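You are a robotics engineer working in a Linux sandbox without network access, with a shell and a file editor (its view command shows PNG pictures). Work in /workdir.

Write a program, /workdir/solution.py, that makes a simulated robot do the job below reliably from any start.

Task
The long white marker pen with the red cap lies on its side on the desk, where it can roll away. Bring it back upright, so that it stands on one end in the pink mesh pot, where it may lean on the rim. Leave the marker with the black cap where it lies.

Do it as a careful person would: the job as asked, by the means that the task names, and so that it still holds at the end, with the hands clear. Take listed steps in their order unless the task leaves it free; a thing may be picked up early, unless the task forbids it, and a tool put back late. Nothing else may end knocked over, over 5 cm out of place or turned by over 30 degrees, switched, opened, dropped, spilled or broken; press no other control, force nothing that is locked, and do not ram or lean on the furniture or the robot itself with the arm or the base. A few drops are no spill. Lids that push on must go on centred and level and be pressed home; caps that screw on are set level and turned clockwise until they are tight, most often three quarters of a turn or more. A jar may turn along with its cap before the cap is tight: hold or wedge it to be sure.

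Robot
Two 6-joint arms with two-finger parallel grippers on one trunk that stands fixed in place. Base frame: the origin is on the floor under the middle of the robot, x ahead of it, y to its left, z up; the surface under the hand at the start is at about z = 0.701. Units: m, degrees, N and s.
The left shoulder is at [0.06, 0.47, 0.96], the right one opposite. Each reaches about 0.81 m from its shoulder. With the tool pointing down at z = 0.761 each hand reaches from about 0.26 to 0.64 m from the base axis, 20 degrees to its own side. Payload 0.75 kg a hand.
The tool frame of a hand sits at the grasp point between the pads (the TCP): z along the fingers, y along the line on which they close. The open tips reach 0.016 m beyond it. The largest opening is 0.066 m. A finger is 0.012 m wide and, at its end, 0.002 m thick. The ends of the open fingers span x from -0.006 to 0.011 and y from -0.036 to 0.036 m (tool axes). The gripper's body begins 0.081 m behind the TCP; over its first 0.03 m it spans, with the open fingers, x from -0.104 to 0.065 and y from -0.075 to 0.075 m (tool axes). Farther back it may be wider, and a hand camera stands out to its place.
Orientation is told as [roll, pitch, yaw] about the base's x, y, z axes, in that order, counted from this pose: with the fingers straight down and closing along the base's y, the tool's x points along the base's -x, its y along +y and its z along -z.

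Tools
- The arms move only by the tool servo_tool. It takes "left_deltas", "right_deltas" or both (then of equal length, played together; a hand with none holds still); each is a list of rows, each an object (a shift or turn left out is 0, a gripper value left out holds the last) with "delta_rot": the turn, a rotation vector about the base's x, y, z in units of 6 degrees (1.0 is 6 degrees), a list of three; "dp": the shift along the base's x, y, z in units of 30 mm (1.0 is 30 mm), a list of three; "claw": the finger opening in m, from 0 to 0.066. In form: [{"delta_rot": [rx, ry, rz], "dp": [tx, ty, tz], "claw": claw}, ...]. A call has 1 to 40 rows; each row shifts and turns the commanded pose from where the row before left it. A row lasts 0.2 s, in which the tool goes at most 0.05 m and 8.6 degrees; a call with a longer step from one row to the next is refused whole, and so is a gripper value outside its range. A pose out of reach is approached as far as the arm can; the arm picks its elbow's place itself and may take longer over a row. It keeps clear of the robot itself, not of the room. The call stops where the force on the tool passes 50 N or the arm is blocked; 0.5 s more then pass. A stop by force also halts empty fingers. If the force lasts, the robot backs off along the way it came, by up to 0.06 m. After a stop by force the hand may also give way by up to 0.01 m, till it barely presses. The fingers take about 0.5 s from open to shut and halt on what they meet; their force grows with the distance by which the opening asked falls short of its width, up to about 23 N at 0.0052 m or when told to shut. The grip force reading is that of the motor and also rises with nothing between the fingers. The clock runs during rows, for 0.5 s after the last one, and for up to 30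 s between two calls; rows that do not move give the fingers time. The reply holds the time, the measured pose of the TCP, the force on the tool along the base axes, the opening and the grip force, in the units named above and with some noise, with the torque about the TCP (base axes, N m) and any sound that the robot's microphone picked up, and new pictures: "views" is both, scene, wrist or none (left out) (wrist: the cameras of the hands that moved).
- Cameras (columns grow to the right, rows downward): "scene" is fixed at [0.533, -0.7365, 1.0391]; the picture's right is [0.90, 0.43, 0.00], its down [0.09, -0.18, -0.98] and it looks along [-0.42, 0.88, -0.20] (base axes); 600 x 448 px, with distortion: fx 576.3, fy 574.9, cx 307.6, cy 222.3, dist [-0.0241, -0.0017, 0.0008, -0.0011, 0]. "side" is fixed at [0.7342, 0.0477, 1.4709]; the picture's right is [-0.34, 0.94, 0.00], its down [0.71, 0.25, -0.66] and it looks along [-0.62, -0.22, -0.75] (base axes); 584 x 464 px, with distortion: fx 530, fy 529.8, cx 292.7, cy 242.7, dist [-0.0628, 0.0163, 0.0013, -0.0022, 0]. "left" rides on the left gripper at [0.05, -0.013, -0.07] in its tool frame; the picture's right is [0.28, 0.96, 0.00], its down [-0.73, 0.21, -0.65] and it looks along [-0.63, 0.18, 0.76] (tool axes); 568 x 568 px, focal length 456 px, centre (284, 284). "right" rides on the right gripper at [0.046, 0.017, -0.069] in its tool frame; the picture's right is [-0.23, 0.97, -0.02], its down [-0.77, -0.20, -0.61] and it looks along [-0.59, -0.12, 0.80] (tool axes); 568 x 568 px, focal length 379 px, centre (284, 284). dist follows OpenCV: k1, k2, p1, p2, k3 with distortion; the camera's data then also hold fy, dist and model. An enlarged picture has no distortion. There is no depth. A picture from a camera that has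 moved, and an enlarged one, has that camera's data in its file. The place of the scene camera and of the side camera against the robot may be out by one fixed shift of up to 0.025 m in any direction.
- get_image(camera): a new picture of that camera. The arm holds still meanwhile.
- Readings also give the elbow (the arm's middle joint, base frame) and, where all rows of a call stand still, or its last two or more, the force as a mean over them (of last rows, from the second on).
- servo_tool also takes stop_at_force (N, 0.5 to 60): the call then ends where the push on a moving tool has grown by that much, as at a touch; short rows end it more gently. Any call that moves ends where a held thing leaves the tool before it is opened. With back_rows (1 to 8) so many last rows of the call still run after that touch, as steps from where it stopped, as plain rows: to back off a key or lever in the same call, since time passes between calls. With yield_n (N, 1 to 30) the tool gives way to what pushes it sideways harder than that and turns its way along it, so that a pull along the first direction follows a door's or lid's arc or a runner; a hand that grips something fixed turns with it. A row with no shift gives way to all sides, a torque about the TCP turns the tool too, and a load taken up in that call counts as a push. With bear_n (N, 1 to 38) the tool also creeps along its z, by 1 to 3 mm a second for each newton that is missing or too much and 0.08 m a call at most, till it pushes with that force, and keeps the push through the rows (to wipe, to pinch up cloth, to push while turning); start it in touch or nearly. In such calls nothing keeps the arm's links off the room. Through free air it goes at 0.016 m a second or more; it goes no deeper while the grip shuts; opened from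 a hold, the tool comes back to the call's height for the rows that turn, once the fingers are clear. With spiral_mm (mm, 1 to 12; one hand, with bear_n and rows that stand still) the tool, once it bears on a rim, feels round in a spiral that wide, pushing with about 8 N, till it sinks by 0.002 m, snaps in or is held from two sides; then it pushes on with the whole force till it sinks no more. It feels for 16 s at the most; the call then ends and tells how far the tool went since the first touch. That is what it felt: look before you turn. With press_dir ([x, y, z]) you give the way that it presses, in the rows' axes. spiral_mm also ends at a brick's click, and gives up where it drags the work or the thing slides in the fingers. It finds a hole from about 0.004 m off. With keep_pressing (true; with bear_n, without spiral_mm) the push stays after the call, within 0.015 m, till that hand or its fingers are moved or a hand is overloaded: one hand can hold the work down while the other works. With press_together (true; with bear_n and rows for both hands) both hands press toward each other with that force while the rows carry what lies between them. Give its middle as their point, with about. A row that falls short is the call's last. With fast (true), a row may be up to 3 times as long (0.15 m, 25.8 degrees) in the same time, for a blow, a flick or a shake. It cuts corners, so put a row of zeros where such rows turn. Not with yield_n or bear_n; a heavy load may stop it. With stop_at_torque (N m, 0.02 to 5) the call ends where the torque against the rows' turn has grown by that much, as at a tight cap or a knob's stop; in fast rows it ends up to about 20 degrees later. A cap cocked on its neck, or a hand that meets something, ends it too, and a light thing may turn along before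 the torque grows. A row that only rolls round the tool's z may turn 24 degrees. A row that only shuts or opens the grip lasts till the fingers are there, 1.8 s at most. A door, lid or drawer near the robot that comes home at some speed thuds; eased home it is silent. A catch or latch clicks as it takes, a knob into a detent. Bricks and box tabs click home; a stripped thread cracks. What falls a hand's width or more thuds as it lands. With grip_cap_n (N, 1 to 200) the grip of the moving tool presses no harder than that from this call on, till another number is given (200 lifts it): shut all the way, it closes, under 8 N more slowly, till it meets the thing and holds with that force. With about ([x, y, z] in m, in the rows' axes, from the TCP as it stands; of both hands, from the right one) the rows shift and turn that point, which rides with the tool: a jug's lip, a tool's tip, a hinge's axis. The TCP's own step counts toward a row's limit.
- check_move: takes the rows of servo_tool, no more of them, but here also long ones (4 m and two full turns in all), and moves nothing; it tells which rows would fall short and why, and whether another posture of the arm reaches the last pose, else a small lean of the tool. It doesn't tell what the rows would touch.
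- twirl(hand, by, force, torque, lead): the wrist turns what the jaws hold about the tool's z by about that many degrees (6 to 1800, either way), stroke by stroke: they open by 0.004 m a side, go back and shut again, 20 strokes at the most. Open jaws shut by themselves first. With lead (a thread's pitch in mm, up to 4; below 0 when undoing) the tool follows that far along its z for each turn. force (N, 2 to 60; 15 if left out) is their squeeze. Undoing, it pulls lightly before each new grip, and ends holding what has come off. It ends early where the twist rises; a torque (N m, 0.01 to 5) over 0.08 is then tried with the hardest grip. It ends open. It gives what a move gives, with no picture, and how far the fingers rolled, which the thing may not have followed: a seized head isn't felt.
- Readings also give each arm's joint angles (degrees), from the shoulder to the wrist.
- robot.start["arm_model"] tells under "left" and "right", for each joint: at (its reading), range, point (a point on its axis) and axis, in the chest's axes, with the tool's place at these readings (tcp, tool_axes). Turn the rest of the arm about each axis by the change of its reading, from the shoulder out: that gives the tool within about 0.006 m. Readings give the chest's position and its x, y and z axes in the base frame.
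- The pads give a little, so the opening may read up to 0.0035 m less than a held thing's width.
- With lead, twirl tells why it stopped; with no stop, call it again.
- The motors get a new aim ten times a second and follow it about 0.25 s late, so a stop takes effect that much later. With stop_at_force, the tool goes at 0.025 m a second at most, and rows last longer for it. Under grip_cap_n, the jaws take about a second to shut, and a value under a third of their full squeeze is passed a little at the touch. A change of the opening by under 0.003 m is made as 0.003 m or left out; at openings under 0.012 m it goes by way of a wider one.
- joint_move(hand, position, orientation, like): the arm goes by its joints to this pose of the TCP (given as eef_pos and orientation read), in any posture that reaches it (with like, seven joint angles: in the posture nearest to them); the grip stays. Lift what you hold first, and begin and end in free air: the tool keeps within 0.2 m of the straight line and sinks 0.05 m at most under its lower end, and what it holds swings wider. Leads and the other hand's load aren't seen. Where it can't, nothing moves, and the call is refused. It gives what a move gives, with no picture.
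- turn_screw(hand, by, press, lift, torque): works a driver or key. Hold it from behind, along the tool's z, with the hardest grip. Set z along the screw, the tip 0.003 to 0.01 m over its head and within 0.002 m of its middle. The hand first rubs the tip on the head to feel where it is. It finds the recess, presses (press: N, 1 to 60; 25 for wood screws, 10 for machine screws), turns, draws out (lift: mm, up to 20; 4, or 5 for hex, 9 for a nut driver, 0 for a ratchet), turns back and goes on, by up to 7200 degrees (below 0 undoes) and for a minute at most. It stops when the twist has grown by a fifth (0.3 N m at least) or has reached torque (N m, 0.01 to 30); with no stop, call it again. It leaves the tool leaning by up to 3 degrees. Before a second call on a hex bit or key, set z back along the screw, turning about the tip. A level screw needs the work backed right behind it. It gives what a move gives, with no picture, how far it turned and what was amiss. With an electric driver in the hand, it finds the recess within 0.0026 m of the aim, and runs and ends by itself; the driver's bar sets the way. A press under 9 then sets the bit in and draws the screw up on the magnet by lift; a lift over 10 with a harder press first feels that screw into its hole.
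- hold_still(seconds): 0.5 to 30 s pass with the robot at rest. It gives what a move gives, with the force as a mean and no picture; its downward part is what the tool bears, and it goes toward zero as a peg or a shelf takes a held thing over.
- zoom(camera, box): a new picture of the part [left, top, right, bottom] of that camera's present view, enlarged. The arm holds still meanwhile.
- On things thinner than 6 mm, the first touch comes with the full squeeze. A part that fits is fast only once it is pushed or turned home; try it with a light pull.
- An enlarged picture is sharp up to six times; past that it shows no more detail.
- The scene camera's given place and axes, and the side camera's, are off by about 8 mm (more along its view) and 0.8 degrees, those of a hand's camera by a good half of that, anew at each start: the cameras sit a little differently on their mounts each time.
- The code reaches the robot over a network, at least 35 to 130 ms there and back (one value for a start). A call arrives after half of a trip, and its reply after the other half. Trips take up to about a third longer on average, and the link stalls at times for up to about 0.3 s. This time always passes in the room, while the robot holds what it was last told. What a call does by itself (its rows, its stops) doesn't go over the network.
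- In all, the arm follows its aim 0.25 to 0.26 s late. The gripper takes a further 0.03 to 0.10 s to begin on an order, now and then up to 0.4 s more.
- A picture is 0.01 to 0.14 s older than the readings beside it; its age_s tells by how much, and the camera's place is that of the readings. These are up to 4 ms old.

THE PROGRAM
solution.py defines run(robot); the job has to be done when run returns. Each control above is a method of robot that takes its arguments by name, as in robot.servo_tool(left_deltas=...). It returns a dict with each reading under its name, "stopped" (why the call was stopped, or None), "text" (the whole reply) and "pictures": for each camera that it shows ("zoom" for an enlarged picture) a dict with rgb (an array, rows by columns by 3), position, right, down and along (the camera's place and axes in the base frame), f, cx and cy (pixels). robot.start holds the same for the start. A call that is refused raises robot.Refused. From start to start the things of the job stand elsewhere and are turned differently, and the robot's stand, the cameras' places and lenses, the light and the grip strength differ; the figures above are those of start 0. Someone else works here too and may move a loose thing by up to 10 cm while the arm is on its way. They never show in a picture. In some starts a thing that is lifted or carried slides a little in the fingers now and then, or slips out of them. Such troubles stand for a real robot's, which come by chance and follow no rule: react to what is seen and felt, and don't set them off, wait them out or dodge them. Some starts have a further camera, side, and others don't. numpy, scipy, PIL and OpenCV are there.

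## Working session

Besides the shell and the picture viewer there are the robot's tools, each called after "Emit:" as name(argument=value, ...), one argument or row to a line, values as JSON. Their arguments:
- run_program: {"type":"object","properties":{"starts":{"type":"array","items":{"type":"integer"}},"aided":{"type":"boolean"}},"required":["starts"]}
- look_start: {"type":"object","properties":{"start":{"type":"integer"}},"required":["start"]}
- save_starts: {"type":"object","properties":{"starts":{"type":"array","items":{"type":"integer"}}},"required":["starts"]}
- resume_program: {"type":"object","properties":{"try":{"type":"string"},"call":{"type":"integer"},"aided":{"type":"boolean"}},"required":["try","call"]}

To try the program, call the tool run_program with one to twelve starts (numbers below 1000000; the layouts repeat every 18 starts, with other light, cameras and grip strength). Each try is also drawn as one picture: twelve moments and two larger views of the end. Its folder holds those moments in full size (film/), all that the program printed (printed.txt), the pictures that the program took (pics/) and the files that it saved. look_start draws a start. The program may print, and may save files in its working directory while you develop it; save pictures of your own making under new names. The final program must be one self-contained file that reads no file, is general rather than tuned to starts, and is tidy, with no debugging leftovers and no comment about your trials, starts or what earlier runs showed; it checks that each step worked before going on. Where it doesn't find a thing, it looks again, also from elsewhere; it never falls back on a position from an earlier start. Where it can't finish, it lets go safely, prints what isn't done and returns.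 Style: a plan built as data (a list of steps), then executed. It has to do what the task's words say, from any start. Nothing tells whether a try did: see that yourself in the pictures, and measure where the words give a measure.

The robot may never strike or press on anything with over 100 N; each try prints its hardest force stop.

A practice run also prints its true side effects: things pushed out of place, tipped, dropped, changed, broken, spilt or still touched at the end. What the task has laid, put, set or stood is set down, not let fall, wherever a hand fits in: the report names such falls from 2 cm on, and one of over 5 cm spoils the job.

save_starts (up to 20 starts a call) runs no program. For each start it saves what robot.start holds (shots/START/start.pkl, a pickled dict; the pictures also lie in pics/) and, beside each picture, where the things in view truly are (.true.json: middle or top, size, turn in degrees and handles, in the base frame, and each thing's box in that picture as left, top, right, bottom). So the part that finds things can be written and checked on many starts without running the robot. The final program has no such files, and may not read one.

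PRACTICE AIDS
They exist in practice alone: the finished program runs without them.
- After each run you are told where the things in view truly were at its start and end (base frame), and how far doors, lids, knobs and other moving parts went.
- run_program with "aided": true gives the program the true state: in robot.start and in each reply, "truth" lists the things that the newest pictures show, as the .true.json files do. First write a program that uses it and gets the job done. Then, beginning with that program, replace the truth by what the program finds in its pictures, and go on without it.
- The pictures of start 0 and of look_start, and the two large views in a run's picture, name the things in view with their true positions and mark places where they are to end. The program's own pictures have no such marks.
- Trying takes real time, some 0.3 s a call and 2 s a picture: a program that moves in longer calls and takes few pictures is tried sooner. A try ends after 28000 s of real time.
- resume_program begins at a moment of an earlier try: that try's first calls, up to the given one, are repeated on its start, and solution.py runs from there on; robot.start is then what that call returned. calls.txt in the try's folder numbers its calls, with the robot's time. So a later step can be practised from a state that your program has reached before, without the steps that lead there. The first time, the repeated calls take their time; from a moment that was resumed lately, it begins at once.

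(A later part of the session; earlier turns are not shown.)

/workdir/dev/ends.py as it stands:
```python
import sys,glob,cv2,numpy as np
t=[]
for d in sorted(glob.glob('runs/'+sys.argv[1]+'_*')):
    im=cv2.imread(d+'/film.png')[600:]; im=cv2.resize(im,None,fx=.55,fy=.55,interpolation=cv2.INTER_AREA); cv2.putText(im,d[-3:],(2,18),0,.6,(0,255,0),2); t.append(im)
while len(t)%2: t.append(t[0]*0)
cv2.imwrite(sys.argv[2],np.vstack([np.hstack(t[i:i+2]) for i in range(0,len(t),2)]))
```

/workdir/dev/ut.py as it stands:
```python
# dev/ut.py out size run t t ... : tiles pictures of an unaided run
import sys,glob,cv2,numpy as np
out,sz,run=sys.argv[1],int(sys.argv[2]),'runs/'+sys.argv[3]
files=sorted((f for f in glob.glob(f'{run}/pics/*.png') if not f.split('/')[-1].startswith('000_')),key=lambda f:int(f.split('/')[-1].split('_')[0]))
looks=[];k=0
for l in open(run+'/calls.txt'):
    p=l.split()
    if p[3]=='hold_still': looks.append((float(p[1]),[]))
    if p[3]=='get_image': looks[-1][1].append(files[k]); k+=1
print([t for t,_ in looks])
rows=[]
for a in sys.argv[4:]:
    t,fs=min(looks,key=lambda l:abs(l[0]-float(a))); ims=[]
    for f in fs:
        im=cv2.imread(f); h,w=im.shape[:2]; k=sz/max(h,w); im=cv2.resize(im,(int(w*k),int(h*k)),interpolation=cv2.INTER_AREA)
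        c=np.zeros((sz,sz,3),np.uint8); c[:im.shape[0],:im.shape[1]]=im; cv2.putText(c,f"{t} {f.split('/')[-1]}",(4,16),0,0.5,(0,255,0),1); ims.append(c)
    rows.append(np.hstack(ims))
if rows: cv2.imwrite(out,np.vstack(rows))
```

View /workdir/dev/m1.png

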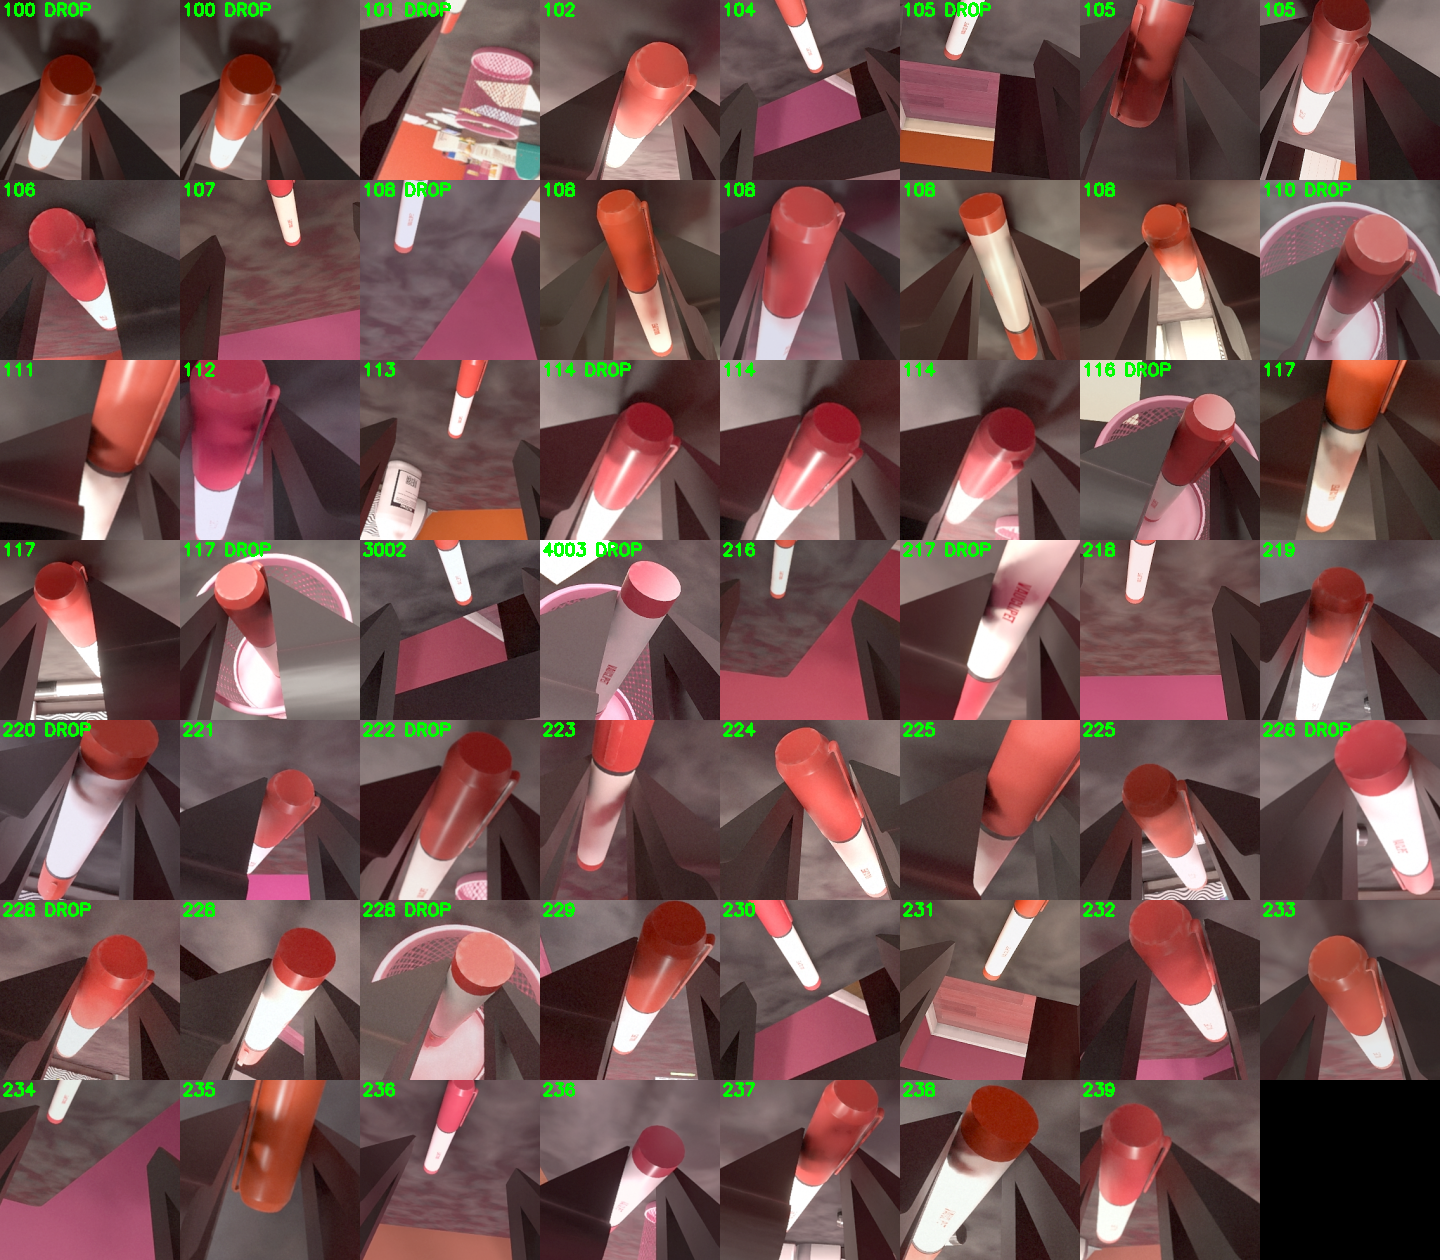

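```bash
cd /workdir && python3 - <<'E'
import glob,re,collections
C=collections.Counter(); D=collections.Counter()
for f in sorted(glob.glob('runs/*/trace.txt')+[p for p in glob.glob('runs/00*/printed.txt')]):
    if f.endswith('printed.txt') and glob.glob(f.replace('printed','trace')): continue
    cur=None
    for l in open(f):
        m=re.search(r'PLAN (\w+) end(-?1)',l)
        if m:
            tip=re.search(r'tip\[([^\]]*)\]',l); n=re.search(r'steps(\d+)',l)
            cur=(m[1],m[2],'relay' if n and int(n[1])<9 else 'direct'); line=l.strip()
        if 'step lift it' in l and cur: C[cur]+=1; w=re.search(r' w([\d.]+)',l)
        if l.startswith('Setback') and ('left the tool' in l or 'not between' in l or 'slip' in l) and cur:
            D[cur]+=1; print(f.split('/')[1],cur,w and w[1],l.strip()[10:90])
for k in sorted(C): print(k,C[k],D[k])
E
```

```text
009_start15 ('left', '-1', 'direct') 0.0138 lift it: stopped in row 4 (left hand): the held thing left the tool; the command
009_start15 ('left', '-1', 'direct') 0.0138 lift it: the marker is not between the fingers
009_start15 ('left', '-1', 'direct') 0.0138 lift it: stopped in row 4 (left hand): the held thing left the tool; the command
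009_start15 ('left', '-1', 'direct') 0.014 lift it: stopped in row 4 (left hand): the held thing left the tool; the command
012_start26 ('right', '1', 'direct') 0.0201 lift it: stopped in row 4 (right hand): the held thing left the tool; the comman
013_start37 ('right', '1', 'direct') 0.0199 lift it: stopped in row 4 (right hand): the held thing left the tool; the comman
013_start37 ('right', '1', 'direct') 0.0187 lift it: stopped in row 2 (right hand): the held thing left the tool; the comman
('left', '-1', 'direct') 16 4
('left', '-1', 'relay') 4 0
('left', '1', 'direct') 25 0
('left', '1', 'relay') 9 0
('right', '-1', 'relay') 1 0
('right', '1', 'direct') 42 3
```

Emit:
run_program(
  starts=[240,241,242,243,244,245,246,247,248,249,250,251],
)

```text
start 240: the program ran to its end; ended at 72 s after 76 calls; force stops 0; side effects: none; picture: runs/026_start240/film.png
truly, at the start (base frame, m): marker pen middle [0.335, 0.065, 0.728], turned 94.0 degrees; pen pot middle [0.424, -0.069, 0.769], turned -82.0 degrees; cream mount board blank middle [0.536, -0.237, 0.72], turned -109.0 degrees; marker pen middle [0.55, 0.046, 0.728], turned -96.0 degrees; plotter start button middle [0.677, -0.147, 0.776], slid to -0.0 (shut 0.0, open 0.002); plotter unload button middle [0.696, -0.164, 0.795], slid to -0.0 (shut 0.0, open 0.002); plotter power button middle [0.702, -0.138, 0.795], slid to -0.0 (shut 0.0, open 0.002); blue mount board blank middle [0.522, -0.409, 0.72], turned -63.0 degrees; red plotter pen middle [0.7, -0.241, 0.767], turned -41.0 degrees
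truly, at the end (base frame, m): marker pen middle [0.422, -0.066, 0.792], turned -14.0 degrees; pen pot middle [0.424, -0.069, 0.769], turned -82.0 degrees; cream mount board blank middle [0.536, -0.237, 0.72], turned -109.0 degrees; blue mount board blank middle [0.522, -0.409, 0.72], turned -63.0 degrees
truly, parts that move: plotter start button slides from 0 (shut) to 2 (open) mm: -0 at the start, -0 to -0 on the way, -0 at the end; plotter unload button slides from 0 (shut) to 2 (open) mm: -0 at the start, -0 to -0 on the way, -0 at the end; plotter power button slides from 0 (shut) to 2 (open) mm: -0 at the start, -0 to -0 on the way, -0 at the end; plotter front door turns from 0 (shut) to 106 (open) degrees: -0 at the start, -0 to -0 on the way, -0 at the end
Done: the red marker stands in the pot.

start 241: the program ran to its end; ended at 134 s after 127 calls; force stops 0; side effects: none; picture: runs/026_start241/film.png
truly, at the start (base frame, m): marker pen middle [0.451, 0.141, 0.697], turned -65.0 degrees; pen pot middle [0.405, -0.013, 0.732], turned -103.0 degrees; marker pen middle [0.516, 0.12, 0.697], turned -89.0 degrees
truly, at the end (base frame, m): marker pen middle [0.405, -0.013, 0.752], turned -90.0 degrees; pen pot middle [0.405, -0.013, 0.732], turned -103.0 degrees; glue bottle middle [0.45, 0.513, 0.77], turned 88.0 degrees; star gift tag middle [0.499, -0.419, 0.69], turned -47.0 degrees
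truly, parts that move: plotter front door turns from 0 (shut) to 106 (open) degrees: -0 at the start, -0 to -0 on the way, -0 at the end; plotter start button slides from 0 (shut) to 2 (open) mm: -0 at the start, -0 to -0 on the way, -0 at the end; plotter power button slides from 0 (shut) to 2 (open) mm: -0 at the start, -0 to -0 on the way, -0 at the end; plotter unload button slides from 0 (shut) to 2 (open) mm: -0 at the start, -0 to -0 on the way, -0 at the end; plotter top lid turns from 0 (shut) to 100 (open) degrees: -0 at the start, -0 to -0 on the way, -0 at the end
Done: the red marker stands in the pot.

start 242: the program ran to its end; ended at 70 s after 77 calls; force stops 0; side effects: none; picture: runs/026_start242/film.png
truly, at the start (base frame, m): marker pen middle [0.354, 0.033, 0.798], turned -116.0 degrees; pen pot middle [0.474, -0.1, 0.841], turned 145.0 degrees; marker pen middle [0.548, 0.143, 0.798], turned -87.0 degrees; cream mount board blank middle [0.622, -0.174, 0.789], turned -60.0 degrees; blue mount board blank middle [0.584, -0.349, 0.789], turned -52.0 degrees
truly, at the end (base frame, m): marker pen middle [0.471, -0.098, 0.864], turned -25.0 degrees; pen pot middle [0.474, -0.1, 0.841], turned 145.0 degrees
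truly, parts that move: plotter start button slides from 0 (shut) to 2 (open) mm: -0 at the start, -0 to -0 on the way, -0 at the end; plotter unload button slides from 0 (shut) to 2 (open) mm: -0 at the start, -0 to -0 on the way, -0 at the end; plotter power button slides from 0 (shut) to 2 (open) mm: -0 at the start, -0 to -0 on the way, -0 at the end
Done: the red marker stands in the pot.

start 243: the program ran to its end; ended at 133 s after 138 calls; force stops 0; side effects: none; picture: runs/026_start243/film.png
truly, at the start (base frame, m): marker pen middle [0.518, 0.188, 0.812], turned -178.0 degrees; pen pot middle [0.42, -0.277, 0.853], turned 53.0 degrees; marker pen middle [0.58, 0.03, 0.812], turned -93.0 degrees
truly, at the end (base frame, m): marker pen middle [0.42, -0.275, 0.875], turned 74.0 degrees; pen pot middle [0.42, -0.277, 0.853], turned 53.0 degrees
truly, parts that move: plotter front door turns from 0 (shut) to 106 (open) degrees: -0 at the start, -0 to -0 on the way, -0 at the end; plotter start button slides from 0 (shut) to 2 (open) mm: -0 at the start, -0 to -0 on the way, -0 at the end; plotter power button slides from 0 (shut) to 2 (open) mm: -0 at the start, -0 to -0 on the way, -0 at the end; plotter unload button slides from 0 (shut) to 2 (open) mm: -0 at the start, -0 to -0 on the way, -0 at the end
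Done: the red marker stands in the pot.

start 244: the program ran to its end; ended at 109 s after 103 calls; force stops 0; side effects: none; picture: runs/026_start244/film.png
truly, at the start (base frame, m): marker pen middle [0.367, 0.098, 0.808], turned 37.0 degrees; pen pot middle [0.449, -0.118, 0.848], turned -38.0 degrees; marker pen middle [0.557, 0.084, 0.808], turned -92.0 degrees; cream mount board blank middle [0.541, -0.232, 0.799], turned -147.0 degrees; glue stick middle [0.641, -0.159, 0.847], turned 163.0 degrees
truly, at the end (base frame, m): marker pen middle [0.446, -0.119, 0.871], turned 143.0 degrees; pen pot middle [0.449, -0.118, 0.848], turned -38.0 degrees; cream mount board blank middle [0.541, -0.232, 0.799], turned -147.0 degrees
truly, parts that move: plotter front door turns from 0 (shut) to 106 (open) degrees: -0 at the start, -0 to -0 on the way, -0 at the end; plotter start button slides from 0 (shut) to 2 (open) mm: -0 at the start, -0 to -0 on the way, -0 at the end; plotter power button slides from 0 (shut) to 2 (open) mm: -0 at the start, -0 to -0 on the way, -0 at the end; plotter unload button slides from 0 (shut) to 2 (open) mm: -0 at the start, -0 to -0 on the way, -0 at the end; plotter top lid turns from 0 (shut) to 100 (open) degrees: -0 at the start, -0 to -0 on the way, -0 at the end
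Setback - lower the fingers around it: the marker is not where the plan had it
Done: the red marker stands in the pot.

start 245: the program ran to its end; ended at 76 s after 78 calls; force stops 0; side effects: none; picture: runs/026_start245/film.png
truly, at the start (base frame, m): marker pen middle [0.312, 0.043, 0.728], turned -88.0 degrees; pen pot middle [0.406, -0.066, 0.767], turned 82.0 degrees; marker pen middle [0.485, 0.082, 0.728], turned -90.0 degrees; cream mount board blank middle [0.487, -0.19, 0.72], turned -136.0 degrees; plotter start button middle [0.63, -0.094, 0.776], slid to -0.0 (shut 0.0, open 0.002); plotter front door middle [0.672, 0.226, 0.823], turned to -0.0 degrees (shut 0.0, open 106.0); plotter unload button middle [0.651, -0.109, 0.794], slid to -0.0 (shut 0.0, open 0.002); plotter power button middle [0.654, -0.083, 0.794], slid to -0.0 (shut 0.0, open 0.002); glue stick middle [0.632, -0.267, 0.764], turned 172.0 degrees; blue mount board blank middle [0.545, -0.352, 0.72], turned -92.0 degrees; blue plotter pen middle [0.662, -0.201, 0.766], turned -95.0 degrees; red plotter pen middle [0.665, -0.173, 0.766], turned -95.0 degrees
truly, at the end (base frame, m): marker pen middle [0.406, -0.063, 0.789], turned -16.0 degrees; pen pot middle [0.406, -0.066, 0.767], turned 82.0 degrees; cream mount board blank middle [0.487, -0.19, 0.72], turned -136.0 degrees; star gift tag middle [0.485, -0.422, 0.72], turned -108.0 degrees
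truly, parts that move: plotter start button slides from 0 (shut) to 2 (open) mm: -0 at the start, -0 to -0 on the way, -0 at the end; plotter front door turns from 0 (shut) to 106 (open) degrees: -0 at the start, -0 to -0 on the way, -0 at the end; plotter unload button slides from 0 (shut) to 2 (open) mm: -0 at the start, -0 to -0 on the way, -0 at the end; plotter power button slides from 0 (shut) to 2 (open) mm: -0 at the start, -0 to -0 on the way, -0 at the end
Done: the red marker stands in the pot.

start 246: the program ran to its end; ended at 74 s after 78 calls; force stops 0; side effects: none; picture: runs/026_start246/film.png
truly, at the start (base frame, m): marker pen middle [0.351, 0.138, 0.795], turned -155.0 degrees; pen pot middle [0.37, -0.106, 0.835], turned -159.0 degrees; marker pen middle [0.562, 0.108, 0.795], turned -89.0 degrees; cream mount board blank middle [0.602, -0.195, 0.786], turned -106.0 degrees
truly, at the end (base frame, m): marker pen middle [0.371, -0.105, 0.858], turned -48.0 degrees; pen pot middle [0.37, -0.106, 0.835], turned -159.0 degrees
truly, parts that move: plotter start button slides from 0 (shut) to 2 (open) mm: -0 at the start, -0 to -0 on the way, -0 at the end; plotter unload button slides from 0 (shut) to 2 (open) mm: -0 at the start, -0 to -0 on the way, -0 at the end; plotter power button slides from 0 (shut) to 2 (open) mm: -0 at the start, -0 to -0 on the way, -0 at the end
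Done: the red marker stands in the pot.

start 247: the program ran to its end; ended at 168 s after 152 calls; force stops 0; side effects: none; picture: runs/026_start247/film.png
truly, at the start (base frame, m): marker pen middle [0.329, 0.062, 0.711], turned 81.0 degrees; pen pot middle [0.445, -0.093, 0.751], turned 17.0 degrees; marker pen middle [0.556, 0.099, 0.711], turned -96.0 degrees; glue bottle middle [0.636, 0.24, 0.785], turned 77.0 degrees; cream mount board blank middle [0.545, -0.195, 0.703], turned -62.0 degrees
truly, at the end (base frame, m): marker pen middle [0.449, -0.092, 0.774], turned 112.0 degrees; pen pot middle [0.445, -0.093, 0.751], turned 17.0 degrees
truly, parts that move: plotter front door turns from 0 (shut) to 106 (open) degrees: -0 at the start, -0 to -0 on the way, -0 at the end; plotter start button slides from 0 (shut) to 2 (open) mm: -0 at the start, -0 to -0 on the way, -0 at the end; plotter power button slides from 0 (shut) to 2 (open) mm: -0 at the start, -0 to -0 on the way, -0 at the end; plotter unload button slides from 0 (shut) to 2 (open) mm: -0 at the start, -0 to -0 on the way, -0 at the end; embossing folder lid turns from 0 (shut) to 178 (open) degrees: -0 at the start, -0 to -0 on the way, -0 at the end
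Setback - lower the fingers around it: the marker is not where the plan had it
Done: the red marker stands in the pot.

start 248: the program ran to its end; ended at 76 s after 76 calls; force stops 0; side effects: none; picture: runs/026_start248/film.png
truly, at the start (base frame, m): marker pen middle [0.308, -0.028, 0.725], turned -29.0 degrees; pen pot middle [0.326, -0.216, 0.762], turned 30.0 degrees; marker pen middle [0.501, 0.024, 0.725], turned -96.0 degrees; plotter start button middle [0.628, -0.162, 0.772], slid to -0.0 (shut 0.0, open 0.002); plotter power button middle [0.652, -0.153, 0.791], slid to -0.0 (shut 0.0, open 0.002); plotter unload button middle [0.646, -0.179, 0.791], slid to -0.0 (shut 0.0, open 0.002); plotter front door middle [0.698, 0.148, 0.819], turned to -0.0 degrees (shut 0.0, open 106.0); cream mount board blank middle [0.527, -0.282, 0.717], turned -81.0 degrees; star gift tag middle [0.401, -0.48, 0.717], turned -75.0 degrees; blue mount board blank middle [0.478, -0.428, 0.717], turned -110.0 degrees; glue bottle middle [0.607, -0.369, 0.799], turned 116.0 degrees
truly, at the end (base frame, m): marker pen middle [0.327, -0.215, 0.783], turned -77.0 degrees; pen pot middle [0.326, -0.216, 0.762], turned 30.0 degrees; star gift tag middle [0.401, -0.48, 0.717], turned -75.0 degrees; blue mount board blank middle [0.478, -0.428, 0.717], turned -110.0 degrees; cream mount board blank middle [0.527, -0.282, 0.717], turned -81.0 degrees
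truly, parts that move: plotter start button slides from 0 (shut) to 2 (open) mm: -0 at the start, -0 to -0 on the way, -0 at the end; plotter power button slides from 0 (shut) to 2 (open) mm: -0 at the start, -0 to -0 on the way, -0 at the end; plotter unload button slides from 0 (shut) to 2 (open) mm: -0 at the start, -0 to -0 on the way, -0 at the end; plotter front door turns from 0 (shut) to 106 (open) degrees: -0 at the start, -0 to -0 on the way, -0 at the end
Done: the red marker stands in the pot.

start 249: the program ran to its end; ended at 85 s after 81 calls; force stops 0; side effects: none; picture: runs/026_start249/film.png
truly, at the start (base frame, m): marker pen middle [0.359, 0.129, 0.71], turned -15.0 degrees; pen pot middle [0.47, -0.088, 0.745], turned 154.0 degrees; cream mount board blank middle [0.534, -0.214, 0.703], turned -33.0 degrees; glue bottle middle [0.655, -0.214, 0.784], turned 86.0 degrees; marker pen middle [0.558, 0.063, 0.71], turned -91.0 degrees; plotter start button middle [0.698, -0.112, 0.757], slid to -0.0 (shut 0.0, open 0.002); plotter unload button middle [0.718, -0.127, 0.775], slid to -0.0 (shut 0.0, open 0.002); plotter power button middle [0.72, -0.101, 0.775], slid to -0.0 (shut 0.0, open 0.002); red plotter pen middle [0.744, -0.199, 0.748], turned -111.0 degrees; plotter pen stand middle [0.739, -0.212, 0.721], turned -111.0 degrees; blue mount board blank middle [0.655, -0.357, 0.703], turned -80.0 degrees; star gift tag middle [0.5, -0.46, 0.703], turned -91.0 degrees; plotter front door middle [0.743, 0.2, 0.803], turned to -0.0 degrees (shut 0.0, open 106.0)
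truly, at the end (base frame, m): marker pen middle [0.468, -0.085, 0.765], turned 40.0 degrees; pen pot middle [0.47, -0.088, 0.745], turned 154.0 degrees; cream mount board blank middle [0.534, -0.214, 0.703], turned -33.0 degrees
truly, parts that move: plotter start button slides from 0 (shut) to 2 (open) mm: -0 at the start, -0 to -0 on the way, -0 at the end; plotter unload button slides from 0 (shut) to 2 (open) mm: -0 at the start, -0 to -0 on the way, -0 at the end; plotter power button slides from 0 (shut) to 2 (open) mm: -0 at the start, -0 to -0 on the way, -0 at the end; plotter front door turns from 0 (shut) to 106 (open) degrees: -0 at the start, -0 to -0 on the way, -0 at the end; plotter top lid turns from 0 (shut) to 100 (open) degrees: -0 at the start, -0 to -0 on the way, -0 at the end
Done: the red marker stands in the pot.

start 250: the program ran to its end; ended at 73 s after 76 calls; force stops 0; side effects: none; picture: runs/026_start250/film.png
truly, at the start (base frame, m): marker pen middle [0.329, 0.093, 0.737], turned -64.0 degrees; pen pot middle [0.406, -0.124, 0.778], turned 153.0 degrees; marker pen middle [0.485, 0.101, 0.737], turned -87.0 degrees; cream mount board blank middle [0.55, -0.207, 0.729], turned -115.0 degrees; blue mount board blank middle [0.526, -0.32, 0.729], turned -125.0 degrees; plotter unload button middle [0.663, -0.083, 0.804], slid to -0.0 (shut 0.0, open 0.002); plotter start button middle [0.641, -0.068, 0.785], slid to -0.0 (shut 0.0, open 0.002); star gift tag middle [0.482, -0.422, 0.729], turned -79.0 degrees; plotter front door middle [0.666, 0.256, 0.833], turned to -0.0 degrees (shut 0.0, open 106.0); red plotter pen middle [0.676, -0.15, 0.775], turned -45.0 degrees; plotter power button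 middle [0.664, -0.056, 0.804], slid to -0.0 (shut 0.0, open 0.002); glue bottle middle [0.648, -0.366, 0.813], turned -48.0 degrees; blue plotter pen middle [0.696, -0.17, 0.775], turned -45.0 degrees; plotter pen stand middle [0.686, -0.16, 0.747], turned -45.0 degrees
truly, at the end (base frame, m): marker pen middle [0.406, -0.117, 0.801], turned -50.0 degrees; pen pot middle [0.406, -0.124, 0.778], turned 153.0 degrees; star gift tag middle [0.482, -0.422, 0.729], turned -79.0 degrees; blue mount board blank middle [0.526, -0.32, 0.729], turned -125.0 degrees
truly, parts that move: plotter unload button slides from 0 (shut) to 2 (open) mm: -0 at the start, -0 to -0 on the way, -0 at the end; plotter start button slides from 0 (shut) to 2 (open) mm: -0 at the start, -0 to -0 on the way, -0 at the end; plotter front door turns from 0 (shut) to 106 (open) degrees: -0 at the start, -0 to -0 on the way, -0 at the end; plotter power button slides from 0 (shut) to 2 (open) mm: -0 at the start, -0 to -0 on the way, -0 at the end
Done: the red marker stands in the pot.

start 251: the program ran to its end; ended at 75 s after 76 calls; force stops 0; side effects: none; picture: runs/026_start251/film.png
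truly, at the start (base frame, m): marker pen middle [0.435, 0.008, 0.809], turned -96.0 degrees; pen pot middle [0.533, -0.193, 0.848], turned -108.0 degrees; cream mount board blank middle [0.607, -0.313, 0.8], turned -87.0 degrees; blue mount board blank middle [0.612, -0.422, 0.8], turned -86.0 degrees; star gift tag middle [0.537, -0.523, 0.8], turned -106.0 degrees; marker pen middle [0.586, 0.047, 0.809], turned -92.0 degrees; heart gift tag middle [0.565, -0.563, 0.8], turned -87.0 degrees; glue stick middle [0.678, -0.069, 0.847], turned 46.0 degrees; plotter start button middle [0.742, -0.151, 0.862], slid to -0.0 (shut 0.0, open 0.002); plotter unload button middle [0.764, -0.169, 0.882], slid to -0.0 (shut 0.0, open 0.002)
truly, at the end (base frame, m): marker pen middle [0.529, -0.194, 0.87], turned 17.0 degrees; pen pot middle [0.532, -0.194, 0.848], turned -108.0 degrees
truly, parts that move: plotter start button slides from 0 (shut) to 2 (open) mm: -0 at the start, -0 to -0 on the way, -0 at the end; plotter unload button slides from 0 (shut) to 2 (open) mm: -0 at the start, -0 to -0 on the way, -0 at the end; plotter power button slides from 0 (shut) to 2 (open) mm: -0 at the start, -0 to -0 on the way, -0 at the end; plotter front door turns from 0 (shut) to 106 (open) degrees: -0 at the start, -0 to -0 on the way, -0 at the end
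Done: the red marker stands in the pot.
```

```bash
cd /workdir && python3 dev/ends.py 026 dev/m3.png; md5sum solution.py dev/final.py runs/026_start251/solution.py runs/025_start228/solution.py; python3 dev/ut.py dev/m1.png 400 026_start241 0 200
```

```text
44be5425fb3faac6b98d5641643bbb9a  solution.py
44be5425fb3faac6b98d5641643bbb9a  dev/final.py
44be5425fb3faac6b98d5641643bbb9a  runs/026_start251/solution.py
44be5425fb3faac6b98d5641643bbb9a  runs/025_start228/solution.py
[5.4, 18.2, 23.8, 35.0, 40.3, 62.9, 76.3, 81.7, 93.2, 100.9, 105.5, 110.4, 120.8, 133.7]
```

View /workdir/dev/m3.png

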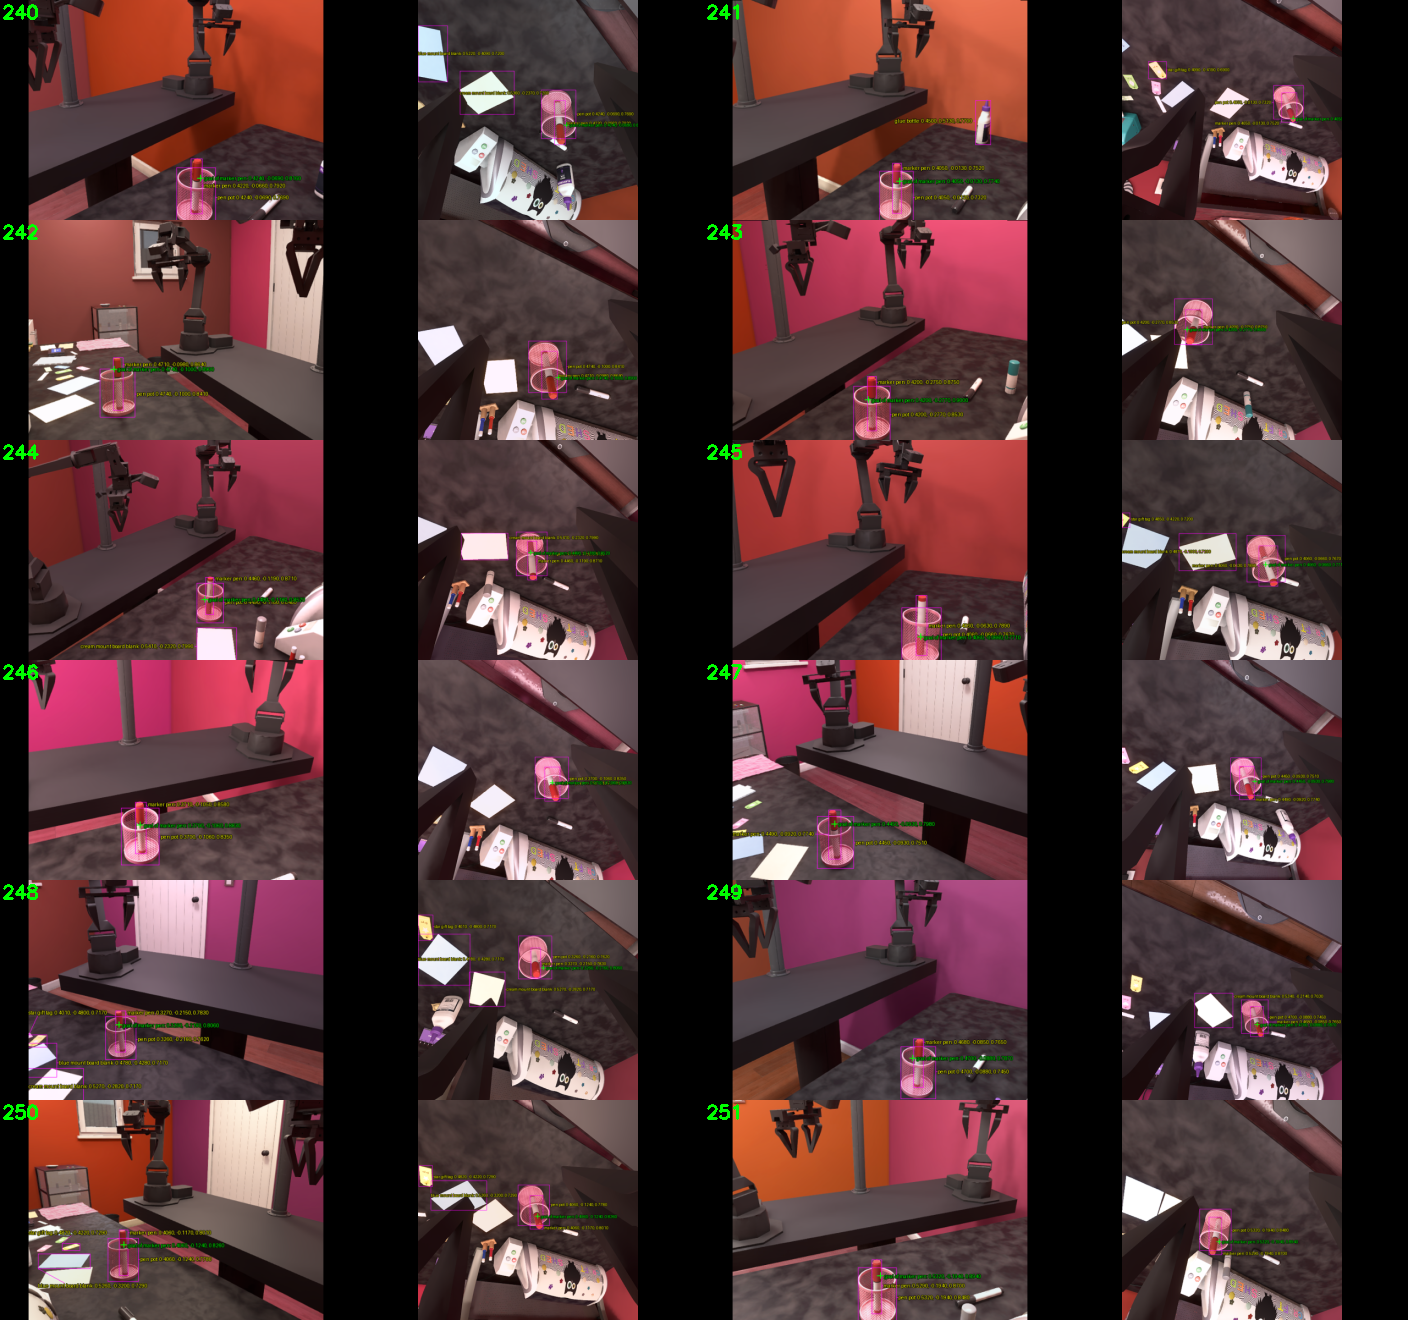

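View /workdir/dev/m1.png

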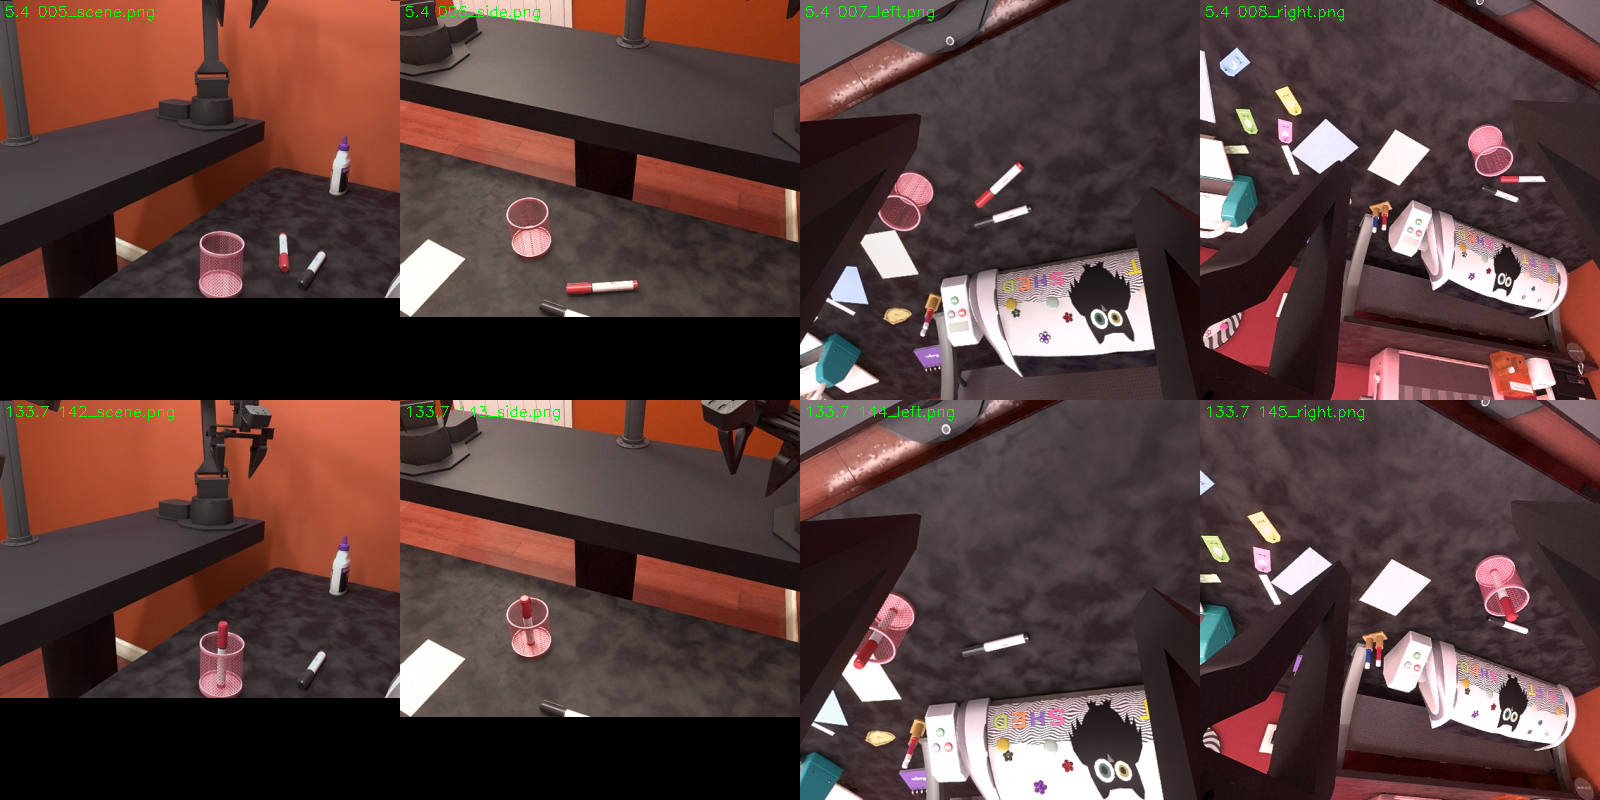

